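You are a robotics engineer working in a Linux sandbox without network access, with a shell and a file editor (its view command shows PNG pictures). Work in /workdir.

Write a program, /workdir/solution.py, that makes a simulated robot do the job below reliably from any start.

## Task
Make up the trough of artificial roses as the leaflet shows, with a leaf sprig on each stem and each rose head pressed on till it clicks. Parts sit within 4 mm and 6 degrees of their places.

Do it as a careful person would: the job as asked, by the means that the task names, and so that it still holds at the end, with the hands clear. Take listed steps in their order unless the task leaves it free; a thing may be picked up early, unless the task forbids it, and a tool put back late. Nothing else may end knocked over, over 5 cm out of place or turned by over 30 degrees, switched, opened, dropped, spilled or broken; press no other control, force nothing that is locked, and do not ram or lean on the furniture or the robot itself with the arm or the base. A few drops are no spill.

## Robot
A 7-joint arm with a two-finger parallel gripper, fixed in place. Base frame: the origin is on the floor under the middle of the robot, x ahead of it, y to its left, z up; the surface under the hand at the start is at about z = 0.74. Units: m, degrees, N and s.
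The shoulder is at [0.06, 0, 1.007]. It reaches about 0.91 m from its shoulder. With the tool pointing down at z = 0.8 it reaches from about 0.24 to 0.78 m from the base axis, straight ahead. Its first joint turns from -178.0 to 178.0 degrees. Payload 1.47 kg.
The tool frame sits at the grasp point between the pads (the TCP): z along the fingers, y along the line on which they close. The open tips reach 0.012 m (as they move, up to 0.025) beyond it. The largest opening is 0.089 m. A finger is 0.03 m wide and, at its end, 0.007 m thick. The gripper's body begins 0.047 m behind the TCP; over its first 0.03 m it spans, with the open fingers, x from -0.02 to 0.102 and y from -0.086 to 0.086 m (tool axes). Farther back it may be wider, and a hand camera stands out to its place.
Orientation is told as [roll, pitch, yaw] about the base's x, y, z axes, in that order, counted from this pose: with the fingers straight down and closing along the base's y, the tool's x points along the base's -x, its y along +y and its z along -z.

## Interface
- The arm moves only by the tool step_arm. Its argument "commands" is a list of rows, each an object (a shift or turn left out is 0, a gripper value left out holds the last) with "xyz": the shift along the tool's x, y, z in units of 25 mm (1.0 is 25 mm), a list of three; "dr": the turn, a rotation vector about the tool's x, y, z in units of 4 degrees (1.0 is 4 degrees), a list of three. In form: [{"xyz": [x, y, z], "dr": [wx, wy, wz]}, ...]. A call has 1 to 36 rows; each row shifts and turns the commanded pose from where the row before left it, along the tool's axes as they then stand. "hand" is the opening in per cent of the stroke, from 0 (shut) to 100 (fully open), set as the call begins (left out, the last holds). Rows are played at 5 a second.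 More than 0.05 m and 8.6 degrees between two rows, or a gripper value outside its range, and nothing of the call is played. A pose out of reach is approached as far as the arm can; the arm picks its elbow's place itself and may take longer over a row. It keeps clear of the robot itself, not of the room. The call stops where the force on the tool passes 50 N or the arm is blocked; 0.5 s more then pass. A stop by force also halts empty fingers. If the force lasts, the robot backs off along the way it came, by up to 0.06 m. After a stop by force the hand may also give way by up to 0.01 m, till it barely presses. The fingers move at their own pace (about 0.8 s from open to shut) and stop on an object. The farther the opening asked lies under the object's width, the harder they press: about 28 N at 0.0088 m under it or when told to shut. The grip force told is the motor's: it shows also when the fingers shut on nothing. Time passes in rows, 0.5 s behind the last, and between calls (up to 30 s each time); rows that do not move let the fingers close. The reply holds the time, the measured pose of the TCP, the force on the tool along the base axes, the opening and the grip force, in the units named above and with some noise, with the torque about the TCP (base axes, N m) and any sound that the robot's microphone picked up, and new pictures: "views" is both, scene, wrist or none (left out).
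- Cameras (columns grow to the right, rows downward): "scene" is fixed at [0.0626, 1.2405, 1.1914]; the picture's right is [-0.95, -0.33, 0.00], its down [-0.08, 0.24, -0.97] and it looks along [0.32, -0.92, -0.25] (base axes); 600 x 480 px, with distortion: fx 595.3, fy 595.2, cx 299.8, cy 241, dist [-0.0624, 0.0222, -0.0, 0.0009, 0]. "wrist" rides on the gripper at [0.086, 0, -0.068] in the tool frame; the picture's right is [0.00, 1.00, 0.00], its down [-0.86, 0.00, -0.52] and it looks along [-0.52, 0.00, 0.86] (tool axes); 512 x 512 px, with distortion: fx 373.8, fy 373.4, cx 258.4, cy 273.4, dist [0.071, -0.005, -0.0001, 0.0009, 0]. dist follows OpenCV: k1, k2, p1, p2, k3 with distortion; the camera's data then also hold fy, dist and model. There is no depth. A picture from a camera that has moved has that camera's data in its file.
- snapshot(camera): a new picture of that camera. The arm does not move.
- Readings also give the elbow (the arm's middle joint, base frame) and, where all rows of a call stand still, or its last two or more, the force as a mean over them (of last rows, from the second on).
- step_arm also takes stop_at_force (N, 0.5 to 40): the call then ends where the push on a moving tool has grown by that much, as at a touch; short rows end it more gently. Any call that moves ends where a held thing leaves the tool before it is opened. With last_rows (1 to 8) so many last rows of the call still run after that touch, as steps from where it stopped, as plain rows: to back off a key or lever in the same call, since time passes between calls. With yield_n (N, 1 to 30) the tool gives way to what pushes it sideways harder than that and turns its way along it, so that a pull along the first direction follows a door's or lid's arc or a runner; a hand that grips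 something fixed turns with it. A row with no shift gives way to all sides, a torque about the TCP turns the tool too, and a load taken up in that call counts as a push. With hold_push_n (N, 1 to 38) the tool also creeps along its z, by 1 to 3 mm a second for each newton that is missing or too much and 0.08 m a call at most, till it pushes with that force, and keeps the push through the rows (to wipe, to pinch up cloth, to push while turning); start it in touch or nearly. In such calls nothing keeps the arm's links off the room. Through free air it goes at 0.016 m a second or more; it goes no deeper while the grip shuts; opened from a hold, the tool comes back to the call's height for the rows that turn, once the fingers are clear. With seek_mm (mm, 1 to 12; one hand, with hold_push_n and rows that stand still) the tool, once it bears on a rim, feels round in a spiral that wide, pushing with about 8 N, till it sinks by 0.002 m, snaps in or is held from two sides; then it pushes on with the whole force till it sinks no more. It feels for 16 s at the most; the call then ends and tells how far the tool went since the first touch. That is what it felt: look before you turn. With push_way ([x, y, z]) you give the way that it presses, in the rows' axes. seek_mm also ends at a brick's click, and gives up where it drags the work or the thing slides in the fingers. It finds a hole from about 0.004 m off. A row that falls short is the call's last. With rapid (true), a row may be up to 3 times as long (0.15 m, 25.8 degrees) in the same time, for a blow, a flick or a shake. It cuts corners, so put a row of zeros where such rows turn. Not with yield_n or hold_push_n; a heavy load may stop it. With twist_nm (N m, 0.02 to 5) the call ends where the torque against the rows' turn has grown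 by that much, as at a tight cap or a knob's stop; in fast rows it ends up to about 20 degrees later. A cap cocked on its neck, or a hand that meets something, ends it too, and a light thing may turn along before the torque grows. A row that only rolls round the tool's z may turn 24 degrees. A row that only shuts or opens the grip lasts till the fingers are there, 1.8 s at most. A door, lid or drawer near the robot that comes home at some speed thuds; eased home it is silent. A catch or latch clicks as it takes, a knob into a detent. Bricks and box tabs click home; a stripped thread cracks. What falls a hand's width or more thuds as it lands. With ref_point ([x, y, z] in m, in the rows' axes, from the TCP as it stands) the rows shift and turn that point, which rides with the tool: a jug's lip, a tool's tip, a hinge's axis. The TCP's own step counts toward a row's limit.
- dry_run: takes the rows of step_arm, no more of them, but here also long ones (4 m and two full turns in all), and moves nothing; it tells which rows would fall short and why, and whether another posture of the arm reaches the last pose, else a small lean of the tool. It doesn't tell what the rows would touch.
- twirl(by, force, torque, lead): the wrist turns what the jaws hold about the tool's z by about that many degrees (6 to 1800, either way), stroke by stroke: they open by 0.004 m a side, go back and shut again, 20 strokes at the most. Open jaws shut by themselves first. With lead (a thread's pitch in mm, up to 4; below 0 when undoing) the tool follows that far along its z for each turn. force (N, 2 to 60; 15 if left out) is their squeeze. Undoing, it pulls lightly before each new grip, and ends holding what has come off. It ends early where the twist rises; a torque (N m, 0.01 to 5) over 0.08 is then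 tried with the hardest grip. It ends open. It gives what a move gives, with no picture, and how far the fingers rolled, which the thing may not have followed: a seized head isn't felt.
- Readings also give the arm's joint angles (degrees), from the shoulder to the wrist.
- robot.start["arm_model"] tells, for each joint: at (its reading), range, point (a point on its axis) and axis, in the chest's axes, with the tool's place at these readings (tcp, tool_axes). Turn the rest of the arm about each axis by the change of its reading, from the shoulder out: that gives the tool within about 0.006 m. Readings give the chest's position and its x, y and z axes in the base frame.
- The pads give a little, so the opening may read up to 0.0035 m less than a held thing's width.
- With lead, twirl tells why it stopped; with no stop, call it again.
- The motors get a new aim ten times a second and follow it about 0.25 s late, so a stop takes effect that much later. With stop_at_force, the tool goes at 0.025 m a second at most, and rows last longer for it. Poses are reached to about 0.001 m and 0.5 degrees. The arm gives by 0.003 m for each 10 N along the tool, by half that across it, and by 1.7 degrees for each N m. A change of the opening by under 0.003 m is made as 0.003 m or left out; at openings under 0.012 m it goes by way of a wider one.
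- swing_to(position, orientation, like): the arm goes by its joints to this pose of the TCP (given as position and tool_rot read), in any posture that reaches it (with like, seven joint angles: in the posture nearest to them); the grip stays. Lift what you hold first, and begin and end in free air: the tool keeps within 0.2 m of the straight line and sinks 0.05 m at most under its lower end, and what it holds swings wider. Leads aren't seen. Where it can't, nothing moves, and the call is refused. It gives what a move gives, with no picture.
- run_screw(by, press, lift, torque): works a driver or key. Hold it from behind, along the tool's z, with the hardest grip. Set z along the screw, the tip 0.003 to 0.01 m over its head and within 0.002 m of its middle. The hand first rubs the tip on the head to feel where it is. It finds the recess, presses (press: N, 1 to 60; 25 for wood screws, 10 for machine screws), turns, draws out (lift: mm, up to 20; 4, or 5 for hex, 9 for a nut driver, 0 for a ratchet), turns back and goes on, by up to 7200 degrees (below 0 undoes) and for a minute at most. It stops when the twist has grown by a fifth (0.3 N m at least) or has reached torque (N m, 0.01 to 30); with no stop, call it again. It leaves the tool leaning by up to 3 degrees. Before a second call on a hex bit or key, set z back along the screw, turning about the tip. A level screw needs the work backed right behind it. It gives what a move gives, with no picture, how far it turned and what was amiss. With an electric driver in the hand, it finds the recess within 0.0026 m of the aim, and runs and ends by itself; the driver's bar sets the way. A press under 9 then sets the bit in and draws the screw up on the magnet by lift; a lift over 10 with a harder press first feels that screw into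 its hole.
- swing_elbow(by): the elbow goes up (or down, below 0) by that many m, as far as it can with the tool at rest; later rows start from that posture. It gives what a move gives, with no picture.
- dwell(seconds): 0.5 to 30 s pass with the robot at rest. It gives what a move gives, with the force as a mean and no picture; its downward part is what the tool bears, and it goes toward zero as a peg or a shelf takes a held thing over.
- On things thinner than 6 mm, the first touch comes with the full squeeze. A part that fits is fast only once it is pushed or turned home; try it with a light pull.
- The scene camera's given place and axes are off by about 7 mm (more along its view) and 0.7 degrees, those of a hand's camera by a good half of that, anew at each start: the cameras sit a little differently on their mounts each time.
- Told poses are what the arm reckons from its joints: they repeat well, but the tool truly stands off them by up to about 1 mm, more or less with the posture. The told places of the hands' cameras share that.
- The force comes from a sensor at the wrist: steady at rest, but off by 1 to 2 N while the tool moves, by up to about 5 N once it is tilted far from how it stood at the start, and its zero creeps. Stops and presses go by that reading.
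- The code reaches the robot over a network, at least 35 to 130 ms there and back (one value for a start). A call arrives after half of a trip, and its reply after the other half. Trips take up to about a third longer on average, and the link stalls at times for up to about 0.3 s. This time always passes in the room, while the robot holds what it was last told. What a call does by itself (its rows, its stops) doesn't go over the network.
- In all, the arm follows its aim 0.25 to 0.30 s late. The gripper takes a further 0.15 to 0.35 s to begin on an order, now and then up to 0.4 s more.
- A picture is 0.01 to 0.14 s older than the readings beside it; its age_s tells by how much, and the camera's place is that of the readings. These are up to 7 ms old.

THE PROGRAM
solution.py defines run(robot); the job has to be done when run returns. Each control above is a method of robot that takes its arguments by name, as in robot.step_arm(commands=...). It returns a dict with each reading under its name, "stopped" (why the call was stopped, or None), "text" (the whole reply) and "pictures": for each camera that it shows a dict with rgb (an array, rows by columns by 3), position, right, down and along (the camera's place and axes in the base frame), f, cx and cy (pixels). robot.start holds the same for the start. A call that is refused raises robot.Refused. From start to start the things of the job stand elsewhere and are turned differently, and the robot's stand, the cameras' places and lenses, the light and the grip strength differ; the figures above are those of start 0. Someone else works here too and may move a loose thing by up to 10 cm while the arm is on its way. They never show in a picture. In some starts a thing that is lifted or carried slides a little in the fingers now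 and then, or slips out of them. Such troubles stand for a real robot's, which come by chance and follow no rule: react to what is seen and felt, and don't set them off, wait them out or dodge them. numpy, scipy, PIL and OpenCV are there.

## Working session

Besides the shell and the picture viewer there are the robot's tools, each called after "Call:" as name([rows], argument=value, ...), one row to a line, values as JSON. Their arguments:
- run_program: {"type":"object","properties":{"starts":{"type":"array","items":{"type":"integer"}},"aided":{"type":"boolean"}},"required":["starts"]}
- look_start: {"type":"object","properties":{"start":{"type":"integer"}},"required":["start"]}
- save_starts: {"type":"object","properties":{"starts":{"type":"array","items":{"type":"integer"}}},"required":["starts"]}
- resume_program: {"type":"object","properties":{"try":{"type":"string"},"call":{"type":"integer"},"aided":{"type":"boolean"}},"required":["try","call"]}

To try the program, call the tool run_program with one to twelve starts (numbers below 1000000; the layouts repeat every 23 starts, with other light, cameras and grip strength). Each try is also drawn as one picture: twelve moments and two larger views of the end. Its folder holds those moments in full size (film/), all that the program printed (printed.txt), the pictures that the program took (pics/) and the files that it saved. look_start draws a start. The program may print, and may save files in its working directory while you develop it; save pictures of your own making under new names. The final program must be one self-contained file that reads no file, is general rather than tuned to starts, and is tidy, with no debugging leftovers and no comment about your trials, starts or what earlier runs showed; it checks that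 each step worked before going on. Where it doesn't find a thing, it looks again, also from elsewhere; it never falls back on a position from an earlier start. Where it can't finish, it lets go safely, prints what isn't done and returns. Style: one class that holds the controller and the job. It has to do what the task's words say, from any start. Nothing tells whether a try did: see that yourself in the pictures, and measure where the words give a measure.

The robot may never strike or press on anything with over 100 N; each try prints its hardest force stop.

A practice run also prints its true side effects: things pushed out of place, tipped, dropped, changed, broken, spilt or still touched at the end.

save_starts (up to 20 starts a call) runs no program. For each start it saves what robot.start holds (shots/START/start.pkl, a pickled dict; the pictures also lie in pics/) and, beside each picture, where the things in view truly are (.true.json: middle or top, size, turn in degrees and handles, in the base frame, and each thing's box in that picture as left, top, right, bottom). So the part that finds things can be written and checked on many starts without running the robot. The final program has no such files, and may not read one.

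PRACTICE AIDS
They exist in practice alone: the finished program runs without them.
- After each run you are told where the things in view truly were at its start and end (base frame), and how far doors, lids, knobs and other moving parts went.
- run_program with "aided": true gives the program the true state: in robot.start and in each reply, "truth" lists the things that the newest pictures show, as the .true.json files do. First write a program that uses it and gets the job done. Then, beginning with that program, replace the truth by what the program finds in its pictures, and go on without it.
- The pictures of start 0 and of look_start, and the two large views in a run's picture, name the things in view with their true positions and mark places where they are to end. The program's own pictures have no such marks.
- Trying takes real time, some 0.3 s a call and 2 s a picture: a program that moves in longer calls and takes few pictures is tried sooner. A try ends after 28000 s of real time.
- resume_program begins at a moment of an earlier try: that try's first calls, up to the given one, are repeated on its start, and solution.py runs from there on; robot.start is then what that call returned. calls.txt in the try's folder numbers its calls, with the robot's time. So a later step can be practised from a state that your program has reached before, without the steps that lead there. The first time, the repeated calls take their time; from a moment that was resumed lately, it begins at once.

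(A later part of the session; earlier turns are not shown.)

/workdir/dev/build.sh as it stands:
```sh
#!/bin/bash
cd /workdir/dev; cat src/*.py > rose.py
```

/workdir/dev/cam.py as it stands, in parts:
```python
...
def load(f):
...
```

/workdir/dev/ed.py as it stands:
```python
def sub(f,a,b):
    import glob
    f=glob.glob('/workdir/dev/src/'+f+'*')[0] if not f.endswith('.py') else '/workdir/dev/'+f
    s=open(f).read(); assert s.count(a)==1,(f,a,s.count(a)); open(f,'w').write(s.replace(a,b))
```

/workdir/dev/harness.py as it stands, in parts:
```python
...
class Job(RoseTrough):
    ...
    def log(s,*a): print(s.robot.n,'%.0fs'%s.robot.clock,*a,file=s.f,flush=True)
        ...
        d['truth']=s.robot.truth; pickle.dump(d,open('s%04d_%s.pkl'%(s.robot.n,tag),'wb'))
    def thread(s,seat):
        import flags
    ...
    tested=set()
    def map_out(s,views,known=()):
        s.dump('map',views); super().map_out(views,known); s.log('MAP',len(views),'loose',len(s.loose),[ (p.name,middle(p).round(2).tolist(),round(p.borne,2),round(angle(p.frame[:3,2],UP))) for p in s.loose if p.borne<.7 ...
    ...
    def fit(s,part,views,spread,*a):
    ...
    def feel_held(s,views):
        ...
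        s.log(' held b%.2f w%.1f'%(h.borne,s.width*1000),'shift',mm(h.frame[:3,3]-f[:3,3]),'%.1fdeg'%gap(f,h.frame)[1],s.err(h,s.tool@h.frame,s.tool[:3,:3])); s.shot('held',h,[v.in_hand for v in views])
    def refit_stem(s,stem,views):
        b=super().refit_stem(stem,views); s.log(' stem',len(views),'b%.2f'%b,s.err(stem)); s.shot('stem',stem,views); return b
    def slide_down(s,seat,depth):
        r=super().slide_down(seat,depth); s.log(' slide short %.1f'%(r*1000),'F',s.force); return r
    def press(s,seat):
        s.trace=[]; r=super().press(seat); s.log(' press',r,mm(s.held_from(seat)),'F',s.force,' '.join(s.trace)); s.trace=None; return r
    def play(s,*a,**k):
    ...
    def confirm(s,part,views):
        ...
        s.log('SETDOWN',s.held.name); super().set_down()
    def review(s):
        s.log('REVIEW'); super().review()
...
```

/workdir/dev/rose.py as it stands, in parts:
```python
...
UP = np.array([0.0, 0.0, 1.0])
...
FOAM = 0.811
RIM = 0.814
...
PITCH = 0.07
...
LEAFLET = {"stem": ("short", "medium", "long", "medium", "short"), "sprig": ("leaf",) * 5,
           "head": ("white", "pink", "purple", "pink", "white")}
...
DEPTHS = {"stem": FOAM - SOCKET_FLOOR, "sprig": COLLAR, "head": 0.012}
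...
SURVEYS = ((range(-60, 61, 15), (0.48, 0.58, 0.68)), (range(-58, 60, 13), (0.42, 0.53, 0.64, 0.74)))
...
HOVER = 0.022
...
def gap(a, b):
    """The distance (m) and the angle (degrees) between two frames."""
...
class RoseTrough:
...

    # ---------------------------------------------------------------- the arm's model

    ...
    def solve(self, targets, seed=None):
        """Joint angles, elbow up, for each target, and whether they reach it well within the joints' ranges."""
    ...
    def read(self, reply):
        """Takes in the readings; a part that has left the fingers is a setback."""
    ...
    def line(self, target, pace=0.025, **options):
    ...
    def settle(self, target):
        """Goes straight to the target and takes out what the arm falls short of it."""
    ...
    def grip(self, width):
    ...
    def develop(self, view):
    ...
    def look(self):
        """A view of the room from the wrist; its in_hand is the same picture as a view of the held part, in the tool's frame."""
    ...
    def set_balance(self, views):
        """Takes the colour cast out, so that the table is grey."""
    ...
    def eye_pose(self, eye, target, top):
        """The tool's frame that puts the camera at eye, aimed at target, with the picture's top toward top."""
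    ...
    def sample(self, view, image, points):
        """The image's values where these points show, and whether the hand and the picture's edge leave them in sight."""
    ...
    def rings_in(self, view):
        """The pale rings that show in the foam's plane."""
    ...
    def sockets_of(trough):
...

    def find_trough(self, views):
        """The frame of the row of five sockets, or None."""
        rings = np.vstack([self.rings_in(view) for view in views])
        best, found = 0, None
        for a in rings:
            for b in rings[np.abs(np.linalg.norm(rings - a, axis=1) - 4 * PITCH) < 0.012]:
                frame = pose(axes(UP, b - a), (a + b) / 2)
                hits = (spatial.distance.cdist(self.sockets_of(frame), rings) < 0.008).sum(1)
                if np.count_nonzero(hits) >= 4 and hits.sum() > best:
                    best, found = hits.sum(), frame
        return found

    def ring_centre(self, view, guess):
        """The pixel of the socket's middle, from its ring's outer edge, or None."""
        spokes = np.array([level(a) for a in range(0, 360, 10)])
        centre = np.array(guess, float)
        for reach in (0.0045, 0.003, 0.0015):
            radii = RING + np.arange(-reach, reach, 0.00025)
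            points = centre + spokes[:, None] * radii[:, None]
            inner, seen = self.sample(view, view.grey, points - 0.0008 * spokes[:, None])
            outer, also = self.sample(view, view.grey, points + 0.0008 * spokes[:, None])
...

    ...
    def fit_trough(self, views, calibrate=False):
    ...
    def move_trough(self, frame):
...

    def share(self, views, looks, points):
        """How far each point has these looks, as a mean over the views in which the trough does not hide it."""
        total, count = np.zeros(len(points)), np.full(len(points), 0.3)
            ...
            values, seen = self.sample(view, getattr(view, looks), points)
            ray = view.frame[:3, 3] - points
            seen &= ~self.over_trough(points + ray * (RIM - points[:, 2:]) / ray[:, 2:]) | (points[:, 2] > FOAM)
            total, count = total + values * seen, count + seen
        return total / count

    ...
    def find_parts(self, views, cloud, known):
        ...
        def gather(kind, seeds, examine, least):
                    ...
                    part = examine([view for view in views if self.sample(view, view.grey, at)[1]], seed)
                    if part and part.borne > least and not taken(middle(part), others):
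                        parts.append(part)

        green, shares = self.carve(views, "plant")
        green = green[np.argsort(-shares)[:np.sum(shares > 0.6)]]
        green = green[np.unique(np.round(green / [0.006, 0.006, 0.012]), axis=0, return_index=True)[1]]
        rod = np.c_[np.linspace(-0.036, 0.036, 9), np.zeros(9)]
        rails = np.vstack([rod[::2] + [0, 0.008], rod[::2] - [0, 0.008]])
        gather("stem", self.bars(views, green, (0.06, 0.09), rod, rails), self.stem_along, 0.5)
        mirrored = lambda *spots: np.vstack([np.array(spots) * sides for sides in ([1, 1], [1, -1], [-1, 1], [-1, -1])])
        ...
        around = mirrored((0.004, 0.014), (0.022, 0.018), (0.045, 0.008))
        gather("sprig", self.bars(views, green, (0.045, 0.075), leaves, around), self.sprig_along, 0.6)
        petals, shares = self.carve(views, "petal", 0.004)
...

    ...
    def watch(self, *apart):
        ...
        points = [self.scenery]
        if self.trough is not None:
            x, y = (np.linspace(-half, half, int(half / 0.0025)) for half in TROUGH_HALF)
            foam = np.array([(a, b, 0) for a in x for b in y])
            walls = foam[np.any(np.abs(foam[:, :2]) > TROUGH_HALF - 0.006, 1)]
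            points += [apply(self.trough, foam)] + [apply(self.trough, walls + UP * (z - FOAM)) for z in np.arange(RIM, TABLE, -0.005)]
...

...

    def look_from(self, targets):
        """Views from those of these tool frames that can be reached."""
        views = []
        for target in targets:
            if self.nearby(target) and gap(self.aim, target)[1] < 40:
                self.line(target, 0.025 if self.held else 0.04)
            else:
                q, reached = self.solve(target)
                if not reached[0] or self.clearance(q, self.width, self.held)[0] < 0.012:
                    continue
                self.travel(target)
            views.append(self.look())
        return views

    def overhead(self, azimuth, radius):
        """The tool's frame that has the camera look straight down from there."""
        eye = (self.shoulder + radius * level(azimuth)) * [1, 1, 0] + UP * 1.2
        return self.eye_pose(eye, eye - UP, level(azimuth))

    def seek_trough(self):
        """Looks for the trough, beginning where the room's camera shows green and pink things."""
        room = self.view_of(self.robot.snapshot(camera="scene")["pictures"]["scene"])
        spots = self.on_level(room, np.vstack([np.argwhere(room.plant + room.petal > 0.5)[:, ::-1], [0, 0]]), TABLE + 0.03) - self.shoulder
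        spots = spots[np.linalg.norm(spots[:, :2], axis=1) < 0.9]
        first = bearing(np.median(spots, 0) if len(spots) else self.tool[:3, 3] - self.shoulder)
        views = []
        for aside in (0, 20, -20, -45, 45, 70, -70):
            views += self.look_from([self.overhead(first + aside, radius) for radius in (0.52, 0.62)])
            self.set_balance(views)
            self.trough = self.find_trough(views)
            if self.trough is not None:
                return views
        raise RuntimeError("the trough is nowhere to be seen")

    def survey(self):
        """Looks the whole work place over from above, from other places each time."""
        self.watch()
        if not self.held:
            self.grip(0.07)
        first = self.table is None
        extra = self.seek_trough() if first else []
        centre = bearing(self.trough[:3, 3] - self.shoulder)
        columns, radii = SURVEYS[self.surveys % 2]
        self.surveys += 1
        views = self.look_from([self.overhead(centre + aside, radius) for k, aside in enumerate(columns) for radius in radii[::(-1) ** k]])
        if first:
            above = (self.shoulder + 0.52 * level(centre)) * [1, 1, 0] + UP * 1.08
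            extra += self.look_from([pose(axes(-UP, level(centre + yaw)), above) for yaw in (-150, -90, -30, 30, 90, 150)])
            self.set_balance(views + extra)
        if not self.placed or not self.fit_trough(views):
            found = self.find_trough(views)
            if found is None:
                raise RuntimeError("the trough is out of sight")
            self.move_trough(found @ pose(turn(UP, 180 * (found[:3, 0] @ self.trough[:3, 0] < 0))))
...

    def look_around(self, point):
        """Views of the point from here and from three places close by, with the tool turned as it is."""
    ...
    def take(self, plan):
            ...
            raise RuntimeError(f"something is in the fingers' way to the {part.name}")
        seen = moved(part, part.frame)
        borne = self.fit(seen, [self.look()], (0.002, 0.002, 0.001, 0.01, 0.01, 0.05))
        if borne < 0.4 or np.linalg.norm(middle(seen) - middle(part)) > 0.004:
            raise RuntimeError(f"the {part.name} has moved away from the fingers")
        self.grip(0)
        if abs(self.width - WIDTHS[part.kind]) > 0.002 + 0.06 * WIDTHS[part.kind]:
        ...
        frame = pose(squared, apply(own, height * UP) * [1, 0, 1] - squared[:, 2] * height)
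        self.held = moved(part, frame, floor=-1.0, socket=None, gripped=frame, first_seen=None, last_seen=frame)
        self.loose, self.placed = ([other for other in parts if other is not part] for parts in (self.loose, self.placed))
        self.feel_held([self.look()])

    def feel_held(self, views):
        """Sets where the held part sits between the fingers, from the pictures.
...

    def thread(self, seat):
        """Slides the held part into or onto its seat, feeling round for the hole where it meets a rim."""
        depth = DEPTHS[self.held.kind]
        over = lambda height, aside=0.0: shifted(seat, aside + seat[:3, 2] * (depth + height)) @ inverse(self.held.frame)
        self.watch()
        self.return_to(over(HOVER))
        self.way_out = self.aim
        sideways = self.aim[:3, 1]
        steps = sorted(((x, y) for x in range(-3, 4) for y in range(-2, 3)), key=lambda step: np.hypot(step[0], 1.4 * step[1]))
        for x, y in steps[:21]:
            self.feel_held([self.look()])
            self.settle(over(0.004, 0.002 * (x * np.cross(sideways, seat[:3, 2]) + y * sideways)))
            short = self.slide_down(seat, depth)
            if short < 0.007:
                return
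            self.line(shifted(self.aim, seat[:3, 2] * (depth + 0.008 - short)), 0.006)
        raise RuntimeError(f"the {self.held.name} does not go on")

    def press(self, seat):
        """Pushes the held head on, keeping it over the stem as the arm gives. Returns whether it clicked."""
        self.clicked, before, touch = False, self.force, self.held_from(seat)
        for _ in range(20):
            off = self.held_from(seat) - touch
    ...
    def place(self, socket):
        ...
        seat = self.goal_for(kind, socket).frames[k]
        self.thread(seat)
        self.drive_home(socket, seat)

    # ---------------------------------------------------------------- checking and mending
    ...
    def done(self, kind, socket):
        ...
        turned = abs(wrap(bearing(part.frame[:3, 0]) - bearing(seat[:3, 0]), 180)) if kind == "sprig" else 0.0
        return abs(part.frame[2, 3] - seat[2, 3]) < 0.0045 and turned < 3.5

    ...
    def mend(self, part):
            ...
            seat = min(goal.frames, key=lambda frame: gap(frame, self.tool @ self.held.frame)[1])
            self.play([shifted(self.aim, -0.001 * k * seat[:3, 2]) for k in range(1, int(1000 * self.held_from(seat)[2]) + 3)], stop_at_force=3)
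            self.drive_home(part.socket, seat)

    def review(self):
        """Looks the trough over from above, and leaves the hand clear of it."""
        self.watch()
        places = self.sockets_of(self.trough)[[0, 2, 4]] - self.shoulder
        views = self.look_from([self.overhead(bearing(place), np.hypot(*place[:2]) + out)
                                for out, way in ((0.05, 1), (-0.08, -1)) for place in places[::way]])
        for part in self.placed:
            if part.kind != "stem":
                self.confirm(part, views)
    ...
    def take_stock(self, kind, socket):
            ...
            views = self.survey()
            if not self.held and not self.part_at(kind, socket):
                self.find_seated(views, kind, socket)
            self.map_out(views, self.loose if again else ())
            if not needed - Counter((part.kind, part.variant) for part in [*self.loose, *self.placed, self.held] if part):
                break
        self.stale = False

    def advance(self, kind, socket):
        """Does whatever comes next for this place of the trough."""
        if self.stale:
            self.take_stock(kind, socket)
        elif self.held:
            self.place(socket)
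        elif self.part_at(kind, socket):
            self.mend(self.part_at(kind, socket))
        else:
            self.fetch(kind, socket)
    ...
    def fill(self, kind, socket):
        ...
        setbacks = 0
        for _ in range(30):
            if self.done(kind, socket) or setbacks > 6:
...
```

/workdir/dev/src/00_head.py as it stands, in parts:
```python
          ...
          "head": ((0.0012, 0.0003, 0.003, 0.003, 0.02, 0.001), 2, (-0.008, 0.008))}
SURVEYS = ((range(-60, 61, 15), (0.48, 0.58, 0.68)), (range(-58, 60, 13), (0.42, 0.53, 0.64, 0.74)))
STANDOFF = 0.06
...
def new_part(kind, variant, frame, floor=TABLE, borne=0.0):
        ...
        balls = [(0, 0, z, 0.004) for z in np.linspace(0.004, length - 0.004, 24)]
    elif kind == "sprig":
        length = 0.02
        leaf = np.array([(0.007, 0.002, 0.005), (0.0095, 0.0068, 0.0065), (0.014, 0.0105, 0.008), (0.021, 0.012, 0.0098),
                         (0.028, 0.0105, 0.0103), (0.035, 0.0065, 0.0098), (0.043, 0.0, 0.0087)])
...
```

View /workdir/dev/a.png

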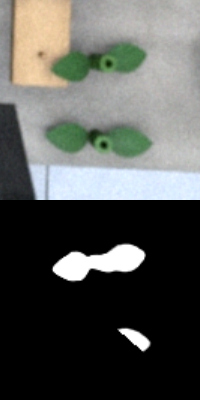

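```bash
cd /workdir/dev; python - <<'EOF'
from ed import sub
def cut(f,a,b,new):
    import glob
    f=glob.glob('src/'+f+'*')[0]; s=open(f).read(); i=s.index(a); k=s.index(b,i); open(f,'w').write(s[:i]+new+s[k:])
cut('40','    def find_trough','    def ring_centre','''    def find_trough(self, views):
        """The frame of the row of five sockets, or None."""
        rings = np.vstack([self.rings_in(view) for view in views])
        if len(rings) < 3:
            return None
        spots = np.array([(x, y, 0) for x in (-0.155, 0.155, -0.2, 0.2) for y in (-0.015, 0, 0.015)])
        best, found = 0, None
        for a in rings[np.unique(np.round(rings / 0.01), axis=0, return_index=True)[1]]:
            for b in rings[np.abs(np.linalg.norm(rings - a, axis=1) - 2 * PITCH) < 0.008][:3]:
                for middle_socket in (a, (a + b) / 2):
                    frame = pose(axes(UP, b - a), middle_socket)
                    hits = (spatial.distance.cdist(self.sockets_of(frame), rings) < 0.008).sum(1)
                    if np.count_nonzero(hits) >= 3:
                        foam = self.share(views, "olive", apply(frame, spots), hidden=False).reshape(2, -1).mean(1)
                        score = np.count_nonzero(hits) + 3 * (foam[0] - foam[1]) + 0.01 * hits.sum()
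                        if score > max(best, 4.8):
                            best, found = score, frame
        return found

''')
sub('60','''    def share(self, views, looks, points):
        """How far each point has these looks, as a mean over the views in which the trough does not hide it."""''','''    def share(self, views, looks, points):
        """How far each point has these looks, as a mean over the views in which the trough does not hide it."""''')
sub('60','''            ray = view.frame[:3, 3] - points
            seen &= ~self.over_trough(points + ray * (RIM - points[:, 2:]) / ray[:, 2:]) | (points[:, 2] > FOAM)
''','''            if self.trough is not None:
                ray = view.frame[:3, 3] - points
                seen &= ~self.over_trough(points + ray * (RIM - points[:, 2:]) / ray[:, 2:]) | (points[:, 2] > FOAM - 0.001)
''')
sub('40',', hidden=False)',')')
sub('65','self.stem_along, 0.5)','self.stem_along, 0.58)')
sub('65','self.sprig_along, 0.6)','self.sprig_along, 0.63)')
sub('65','''                    if part and part.borne > least and not taken(middle(part), others):
                        parts.append(part)
''','''                    if part and part.borne > least and not taken(middle(part), others):
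                        parts.append(part)
            alike = sorted((part for part in parts if part.kind == kind), key=lambda part: -part.borne)
            wanted = len(LEAFLET[kind]) - sum(part.kind == kind for part in self.placed)
            parts[:] = [part for part in parts if part.kind != kind] + alike[:wanted]
''')
sub('00','(0.42, 0.53, 0.64, 0.74)','(0.41, 0.52, 0.63, 0.74)')
cut('75','    def look_from','    def seek_trough','''    def look_from(self, targets):
        """Views from those of these tool frames that can be reached."""
        views = []
        for target in targets:
            distance, degrees = gap(self.aim, target)
            if degrees < 40 and self.nearby(target):
                if self.play(between(self.aim, target, int(max(distance / (0.025 if self.held else 0.04), degrees / 7)) + 1)):
                    continue
            else:
                q, reached = self.solve(target)
                if not reached[0] or self.clearance(q, self.width, self.held)[0] < 0.012:
                    continue
                self.travel(target)
            views.append(self.look())
        return views

    def overhead(self, azimuth, radius):
        """The tool's frame that has the camera look straight down from there; close to the robot it is turned sideways."""
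        eye = (self.shoulder + radius * level(azimuth)) * [1, 1, 0] + UP * 1.2
        return self.eye_pose(eye, eye - UP, level(azimuth + 90 * (radius < 0.47)))

    def look_at_trough(self):
        """Views of the trough from above."""
        self.watch()
        places = self.sockets_of(self.trough)[::2] - self.shoulder
        radii = np.clip(np.linalg.norm(places[:, :2], axis=1) + [[0.0], [-0.11]], [[0.44], [0.36]], [[0.74], [0.63]])
        stations = sorted(zip(radii.flat, [bearing(place) for place in places] * 2), reverse=True)
        return self.look_from([self.overhead(azimuth, radius) for radius, azimuth in stations])

    def follow_trough(self, views, calibrate=False):
        """Sets where the trough stands now, though it may have been moved."""
        found = self.find_trough(views)
        if found is not None:
            self.move_trough(found @ pose(turn(UP, 180 * (found[:3, 0] @ self.trough[:3, 0] < 0))))
        if not self.fit_trough(views, calibrate):
            raise RuntimeError("the trough is out of sight")

''')
cut('75','    def survey','    def look_around','''    def survey(self):
        """Looks the whole work place over from above, from other places each time."""
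        self.watch()
        self.grip(0.07)
        first = self.table is None
        extra = self.seek_trough() if first else []
        centre = bearing(self.trough[:3, 3] - self.shoulder)
        asides, radii = SURVEYS[self.surveys % 2]
        self.surveys += 1
        views = self.look_from([self.overhead(centre + aside, radius)
                                for k, radius in enumerate(radii[::-1]) for aside in asides[::(-1) ** k]])
        if first:
            above = (self.shoulder + 0.52 * level(centre)) * [1, 1, 0] + UP * 1.08
            extra += self.look_from([pose(axes(-UP, level(centre + yaw)), above) for yaw in (-150, -90, -30, 30, 90, 150)])
            self.set_balance(views + extra)
        self.follow_trough(views + extra, calibrate=first)
        return views

''')
cut('80','    def review','    # ------','''    def review(self):
        """Looks the trough over from above, which leaves the hand clear of it."""
        views = self.look_at_trough()
        for part in self.placed:
            if part.kind != "stem":
                self.confirm(part, views)

''')
sub('80','''            if not self.held and not self.part_at(kind, socket):
                self.find_seated''','''            if not self.part_at(kind, socket):
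                self.find_seated''')
sub('80','for part in [*self.loose, *self.placed, self.held] if part)','for part in self.loose + self.placed)')
sub('80','''                break
        self.stale = False
''','''                break
''')
sub('80','''        if self.stale:
            self.take_stock(kind, socket)
''','''        if self.stale:
            if self.held:
                self.follow_trough(self.look_at_trough())
            else:
                self.take_stock(kind, socket)
            self.stale = False
''')
sub('80','''        seen = moved(part, part.frame)
        borne = self.fit(seen, [self.look()], (0.002, 0.002, 0.001, 0.01, 0.01, 0.05))
        if borne < 0.4 or np.linalg.norm(middle(seen) - middle(part)) > 0.004:
            raise RuntimeError(f"the {part.name} has moved away from the fingers")
''','''        if part.socket is None:
            seen = moved(part, part.frame)
            borne = self.fit(seen, [self.look()], (0.002, 0.002, 0.001, 0.01, 0.01, 0.05))
            if borne < 0.4 or np.linalg.norm(middle(seen) - middle(part)) > 0.004:
                raise RuntimeError(f"the {part.name} has moved away from the fingers")
''')
sub('80','''self.loose, self.placed))
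        self.feel_held([self.look()])
''','''self.loose, self.placed))
        if part.kind == "head":
            self.feel_held([self.look()])
''')
sub('80','last_seen=frame)','last_seen=frame, misses=0)')
sub('80','''        self.feel_held([self.look()])
        foot =''','''        if kind == "sprig":
            self.feel_held([self.look()])
        foot =''')
cut('80','    def thread','    def press','''    def thread(self, seat):
        """Slides the held part into or onto its seat, or feels a little way round for the hole. Returns whether it went."""
        held, depth = self.held, DEPTHS[self.held.kind]
        over = lambda height, aside=0.0: shifted(seat, aside + seat[:3, 2] * (depth + height)) @ inverse(held.frame)
        self.watch()
        self.return_to(over(HOVER))
        self.way_out = self.aim
        sideways = self.aim[:3, 1]
        steps = sorted(((x, y) for x in range(-3, 4) for y in range(-2, 3)), key=lambda step: np.hypot(step[0], 1.4 * step[1]))
        for x, y in [steps[0], *steps[1 + held.misses % 24:][:4]]:
            self.feel_held([self.look()])
            self.settle(over(0.006, 0.0018 * (x * np.cross(sideways, seat[:3, 2]) + y * sideways)))
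            short = self.slide_down(seat, depth + 0.006)
            if short < min(0.6 * depth, 0.012):
                return True
            self.line(shifted(self.aim, seat[:3, 2] * (depth + 0.01 - short)), 0.006)
        held.misses += 4
        if held.misses % 24 == 0:
            raise RuntimeError(f"the {held.name} does not go on")
        return False

''')
cut('80','    def slide_down','    def thread','''    def slide_down(self, seat, height):
        """Lowers the held part from this height along the seat's axis till it bears. Returns how far above the seat it is then."""
        sinks = np.r_[np.arange(0.001, 0.0125, 0.001), np.arange(0.015, height - 0.004, 0.004)]
        sinks = np.r_[sinks[sinks < height - 0.0045], height + np.arange(-0.004, 0.0065, 0.001)]
        self.play([shifted(self.aim, -sink * seat[:3, 2]) for sink in sinks], stop_at_force=3)
        return self.held_from(seat)[2]

''')
sub('80','''            self.play([shifted(self.aim, -0.001 * k * seat[:3, 2]) for k in range(1, int(1000 * self.held_from(seat)[2]) + 3)], stop_at_force=3)
''','''            self.slide_down(seat, max(self.held_from(seat)[2], 0.004))
''')
sub('80','''        self.thread(seat)
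        self.drive_home(socket, seat)
''','''        if self.thread(seat):
            self.drive_home(socket, seat)
''')
sub('80','turned < 3.5','turned < (4.5 if self.part_at("head", socket) else 2.5)')
sub('80','for _ in range(30):','for _ in range(50):')
s=open('harness.py').read()
a=s.index("    def thread(s,seat)"); b=s.index("    def map_out")
s=s[:a]+s[b:]
s=s.replace("    def refit_stem","""    def colour_of(s,head,views):
        r=super().colour_of(head,views)
        if len(views)<=4 and head.variant!='white' and r:
            spots=apply(head.frame,lathe((0.005,0.036),(0.01,0.034),(0.013,0.03),(0.017,0.036))); t=np.full(3,1e-3)
            for v in views:
                c,seen=s.sample(v,v.colour,spots); t+=(seen*s.sample(v,v.petal,spots)[0])@c
            s.log(' TINT',r,'%.2f'%np.log(t[2]/t[1]))
        return r
    def refit_stem""")
open('harness.py','w').write(s)
EOF
./build.sh; python -c "import harness"; cat > /tmp/t10.py <<'EOF'
import sys; sys.path.insert(0,'/workdir/dev')
from replay import *
for run,n in(('015_start1',81),('015_start1',390),('015_start1',578),('015_start1',1492),('015_start10',1141),('015_start2',None),('015_start20',None)):
    f=sorted(glob.glob(f'/workdir/runs/{run}/s*_map.pkl'))[-1] if n is None else f'/workdir/runs/{run}/s{n:04d}_map.pkl'
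    j=RoseTrough.__new__(RoseTrough); d=pickle.load(open(f,'rb')); V=d.pop('views'); vars(j).update(d)
    for v in V: j.develop(v)
    t=time.time(); F=j.find_trough(V); print(run,n,len(j.placed),None if F is None else (apply(inverse(j.trough),F[:3,3]).round(4),round(wrap(bearing(F[:3,0])-bearing(j.trough[:3,0]),180),1)),'%.1fs'%(time.time()-t))
    print([j.solve(j.overhead(30,r))[1][0].item() for r in(.36,.41,.44,.46,.48,.74)]) if n==81 else 0
EOF
python /tmp/t10.py
```

```text
015_start1 81 0 (array([0.0004, 0.    , 0.0004]), np.float64(-0.4)) 3.1s
[True, True, True, True, True, True]
015_start1 390 2 (array([ 0.0001, -0.0004,  0.0001]), np.float64(0.1)) 3.2s
015_start1 578 2 (array([ 0.0001, -0.    ,  0.0001]), np.float64(-0.1)) 3.8s
015_start1 1492 13 (array([-0.0007,  0.0005,  0.    ]), np.float64(-0.1)) 2.8s
015_start10 1141 15 (array([-0.0009,  0.0003,  0.    ]), np.float64(-0.1)) 3.9s
015_start2 None 13 (array([-0.0009,  0.0006,  0.0006]), np.float64(0.3)) 4.1s
015_start20 None 8 (array([0.0001, 0.0001, 0.0002]), np.float64(-0.2)) 3.8s
```

```bash
cd /workdir; ls; ls dev; wc -l dev/src/*.py; cat solution.py; cat dev/sm.sh
```

```text
dev
pics
runs
shots
solution.py
start0
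__pycache__
a.png
all.sh
b.png
base.py
build.sh
cam.py
data.py
ed.py
flags.py
harness.py
m_scene_0.png
m_scene_6.png
m_wrist_0.png
m_wrist_6.png
mm.py
montage.py
replay.py
rose.py
sm.sh
src
src_v1
t_cal.py
t_find.py
t_fit0.py
t_map.py
t_plan.py
t_scene.py
t_side.py
t_stereo.py
t_x.py
tab.py
tab2.py
  186 dev/src/00_head.py
   51 dev/src/10_arm.py
   59 dev/src/20_move.py
   91 dev/src/30_cam.py
  119 dev/src/40_trough.py
   97 dev/src/50_fit.py
  107 dev/src/60_scene.py
  142 dev/src/65_find.py
   17 dev/src/68_map.py
  192 dev/src/70_plan.py
   92 dev/src/75_look.py
  401 dev/src/80_job.py
 1554 total
import sys
sys.path.insert(0,'/workdir/dev')
from harness import run
#!/bin/bash
# summary of the logs of run number $1
for d in /workdir/runs/$1_start*; do echo "== $(basename $d) $(tail -1 $d/log.txt | cut -c1-30) tries>1: $(grep -c 'slide short [0-9][0-9]\|slide short [7-9]\.' $d/log.txt)"; grep -E 'PRINT|MEND|SETDOWN|press False|CHECK False|Traceback|Error' $d/log.txt | grep -v 'made up' | cut -c1-${2:-150} | head -${3:-8}; done
```

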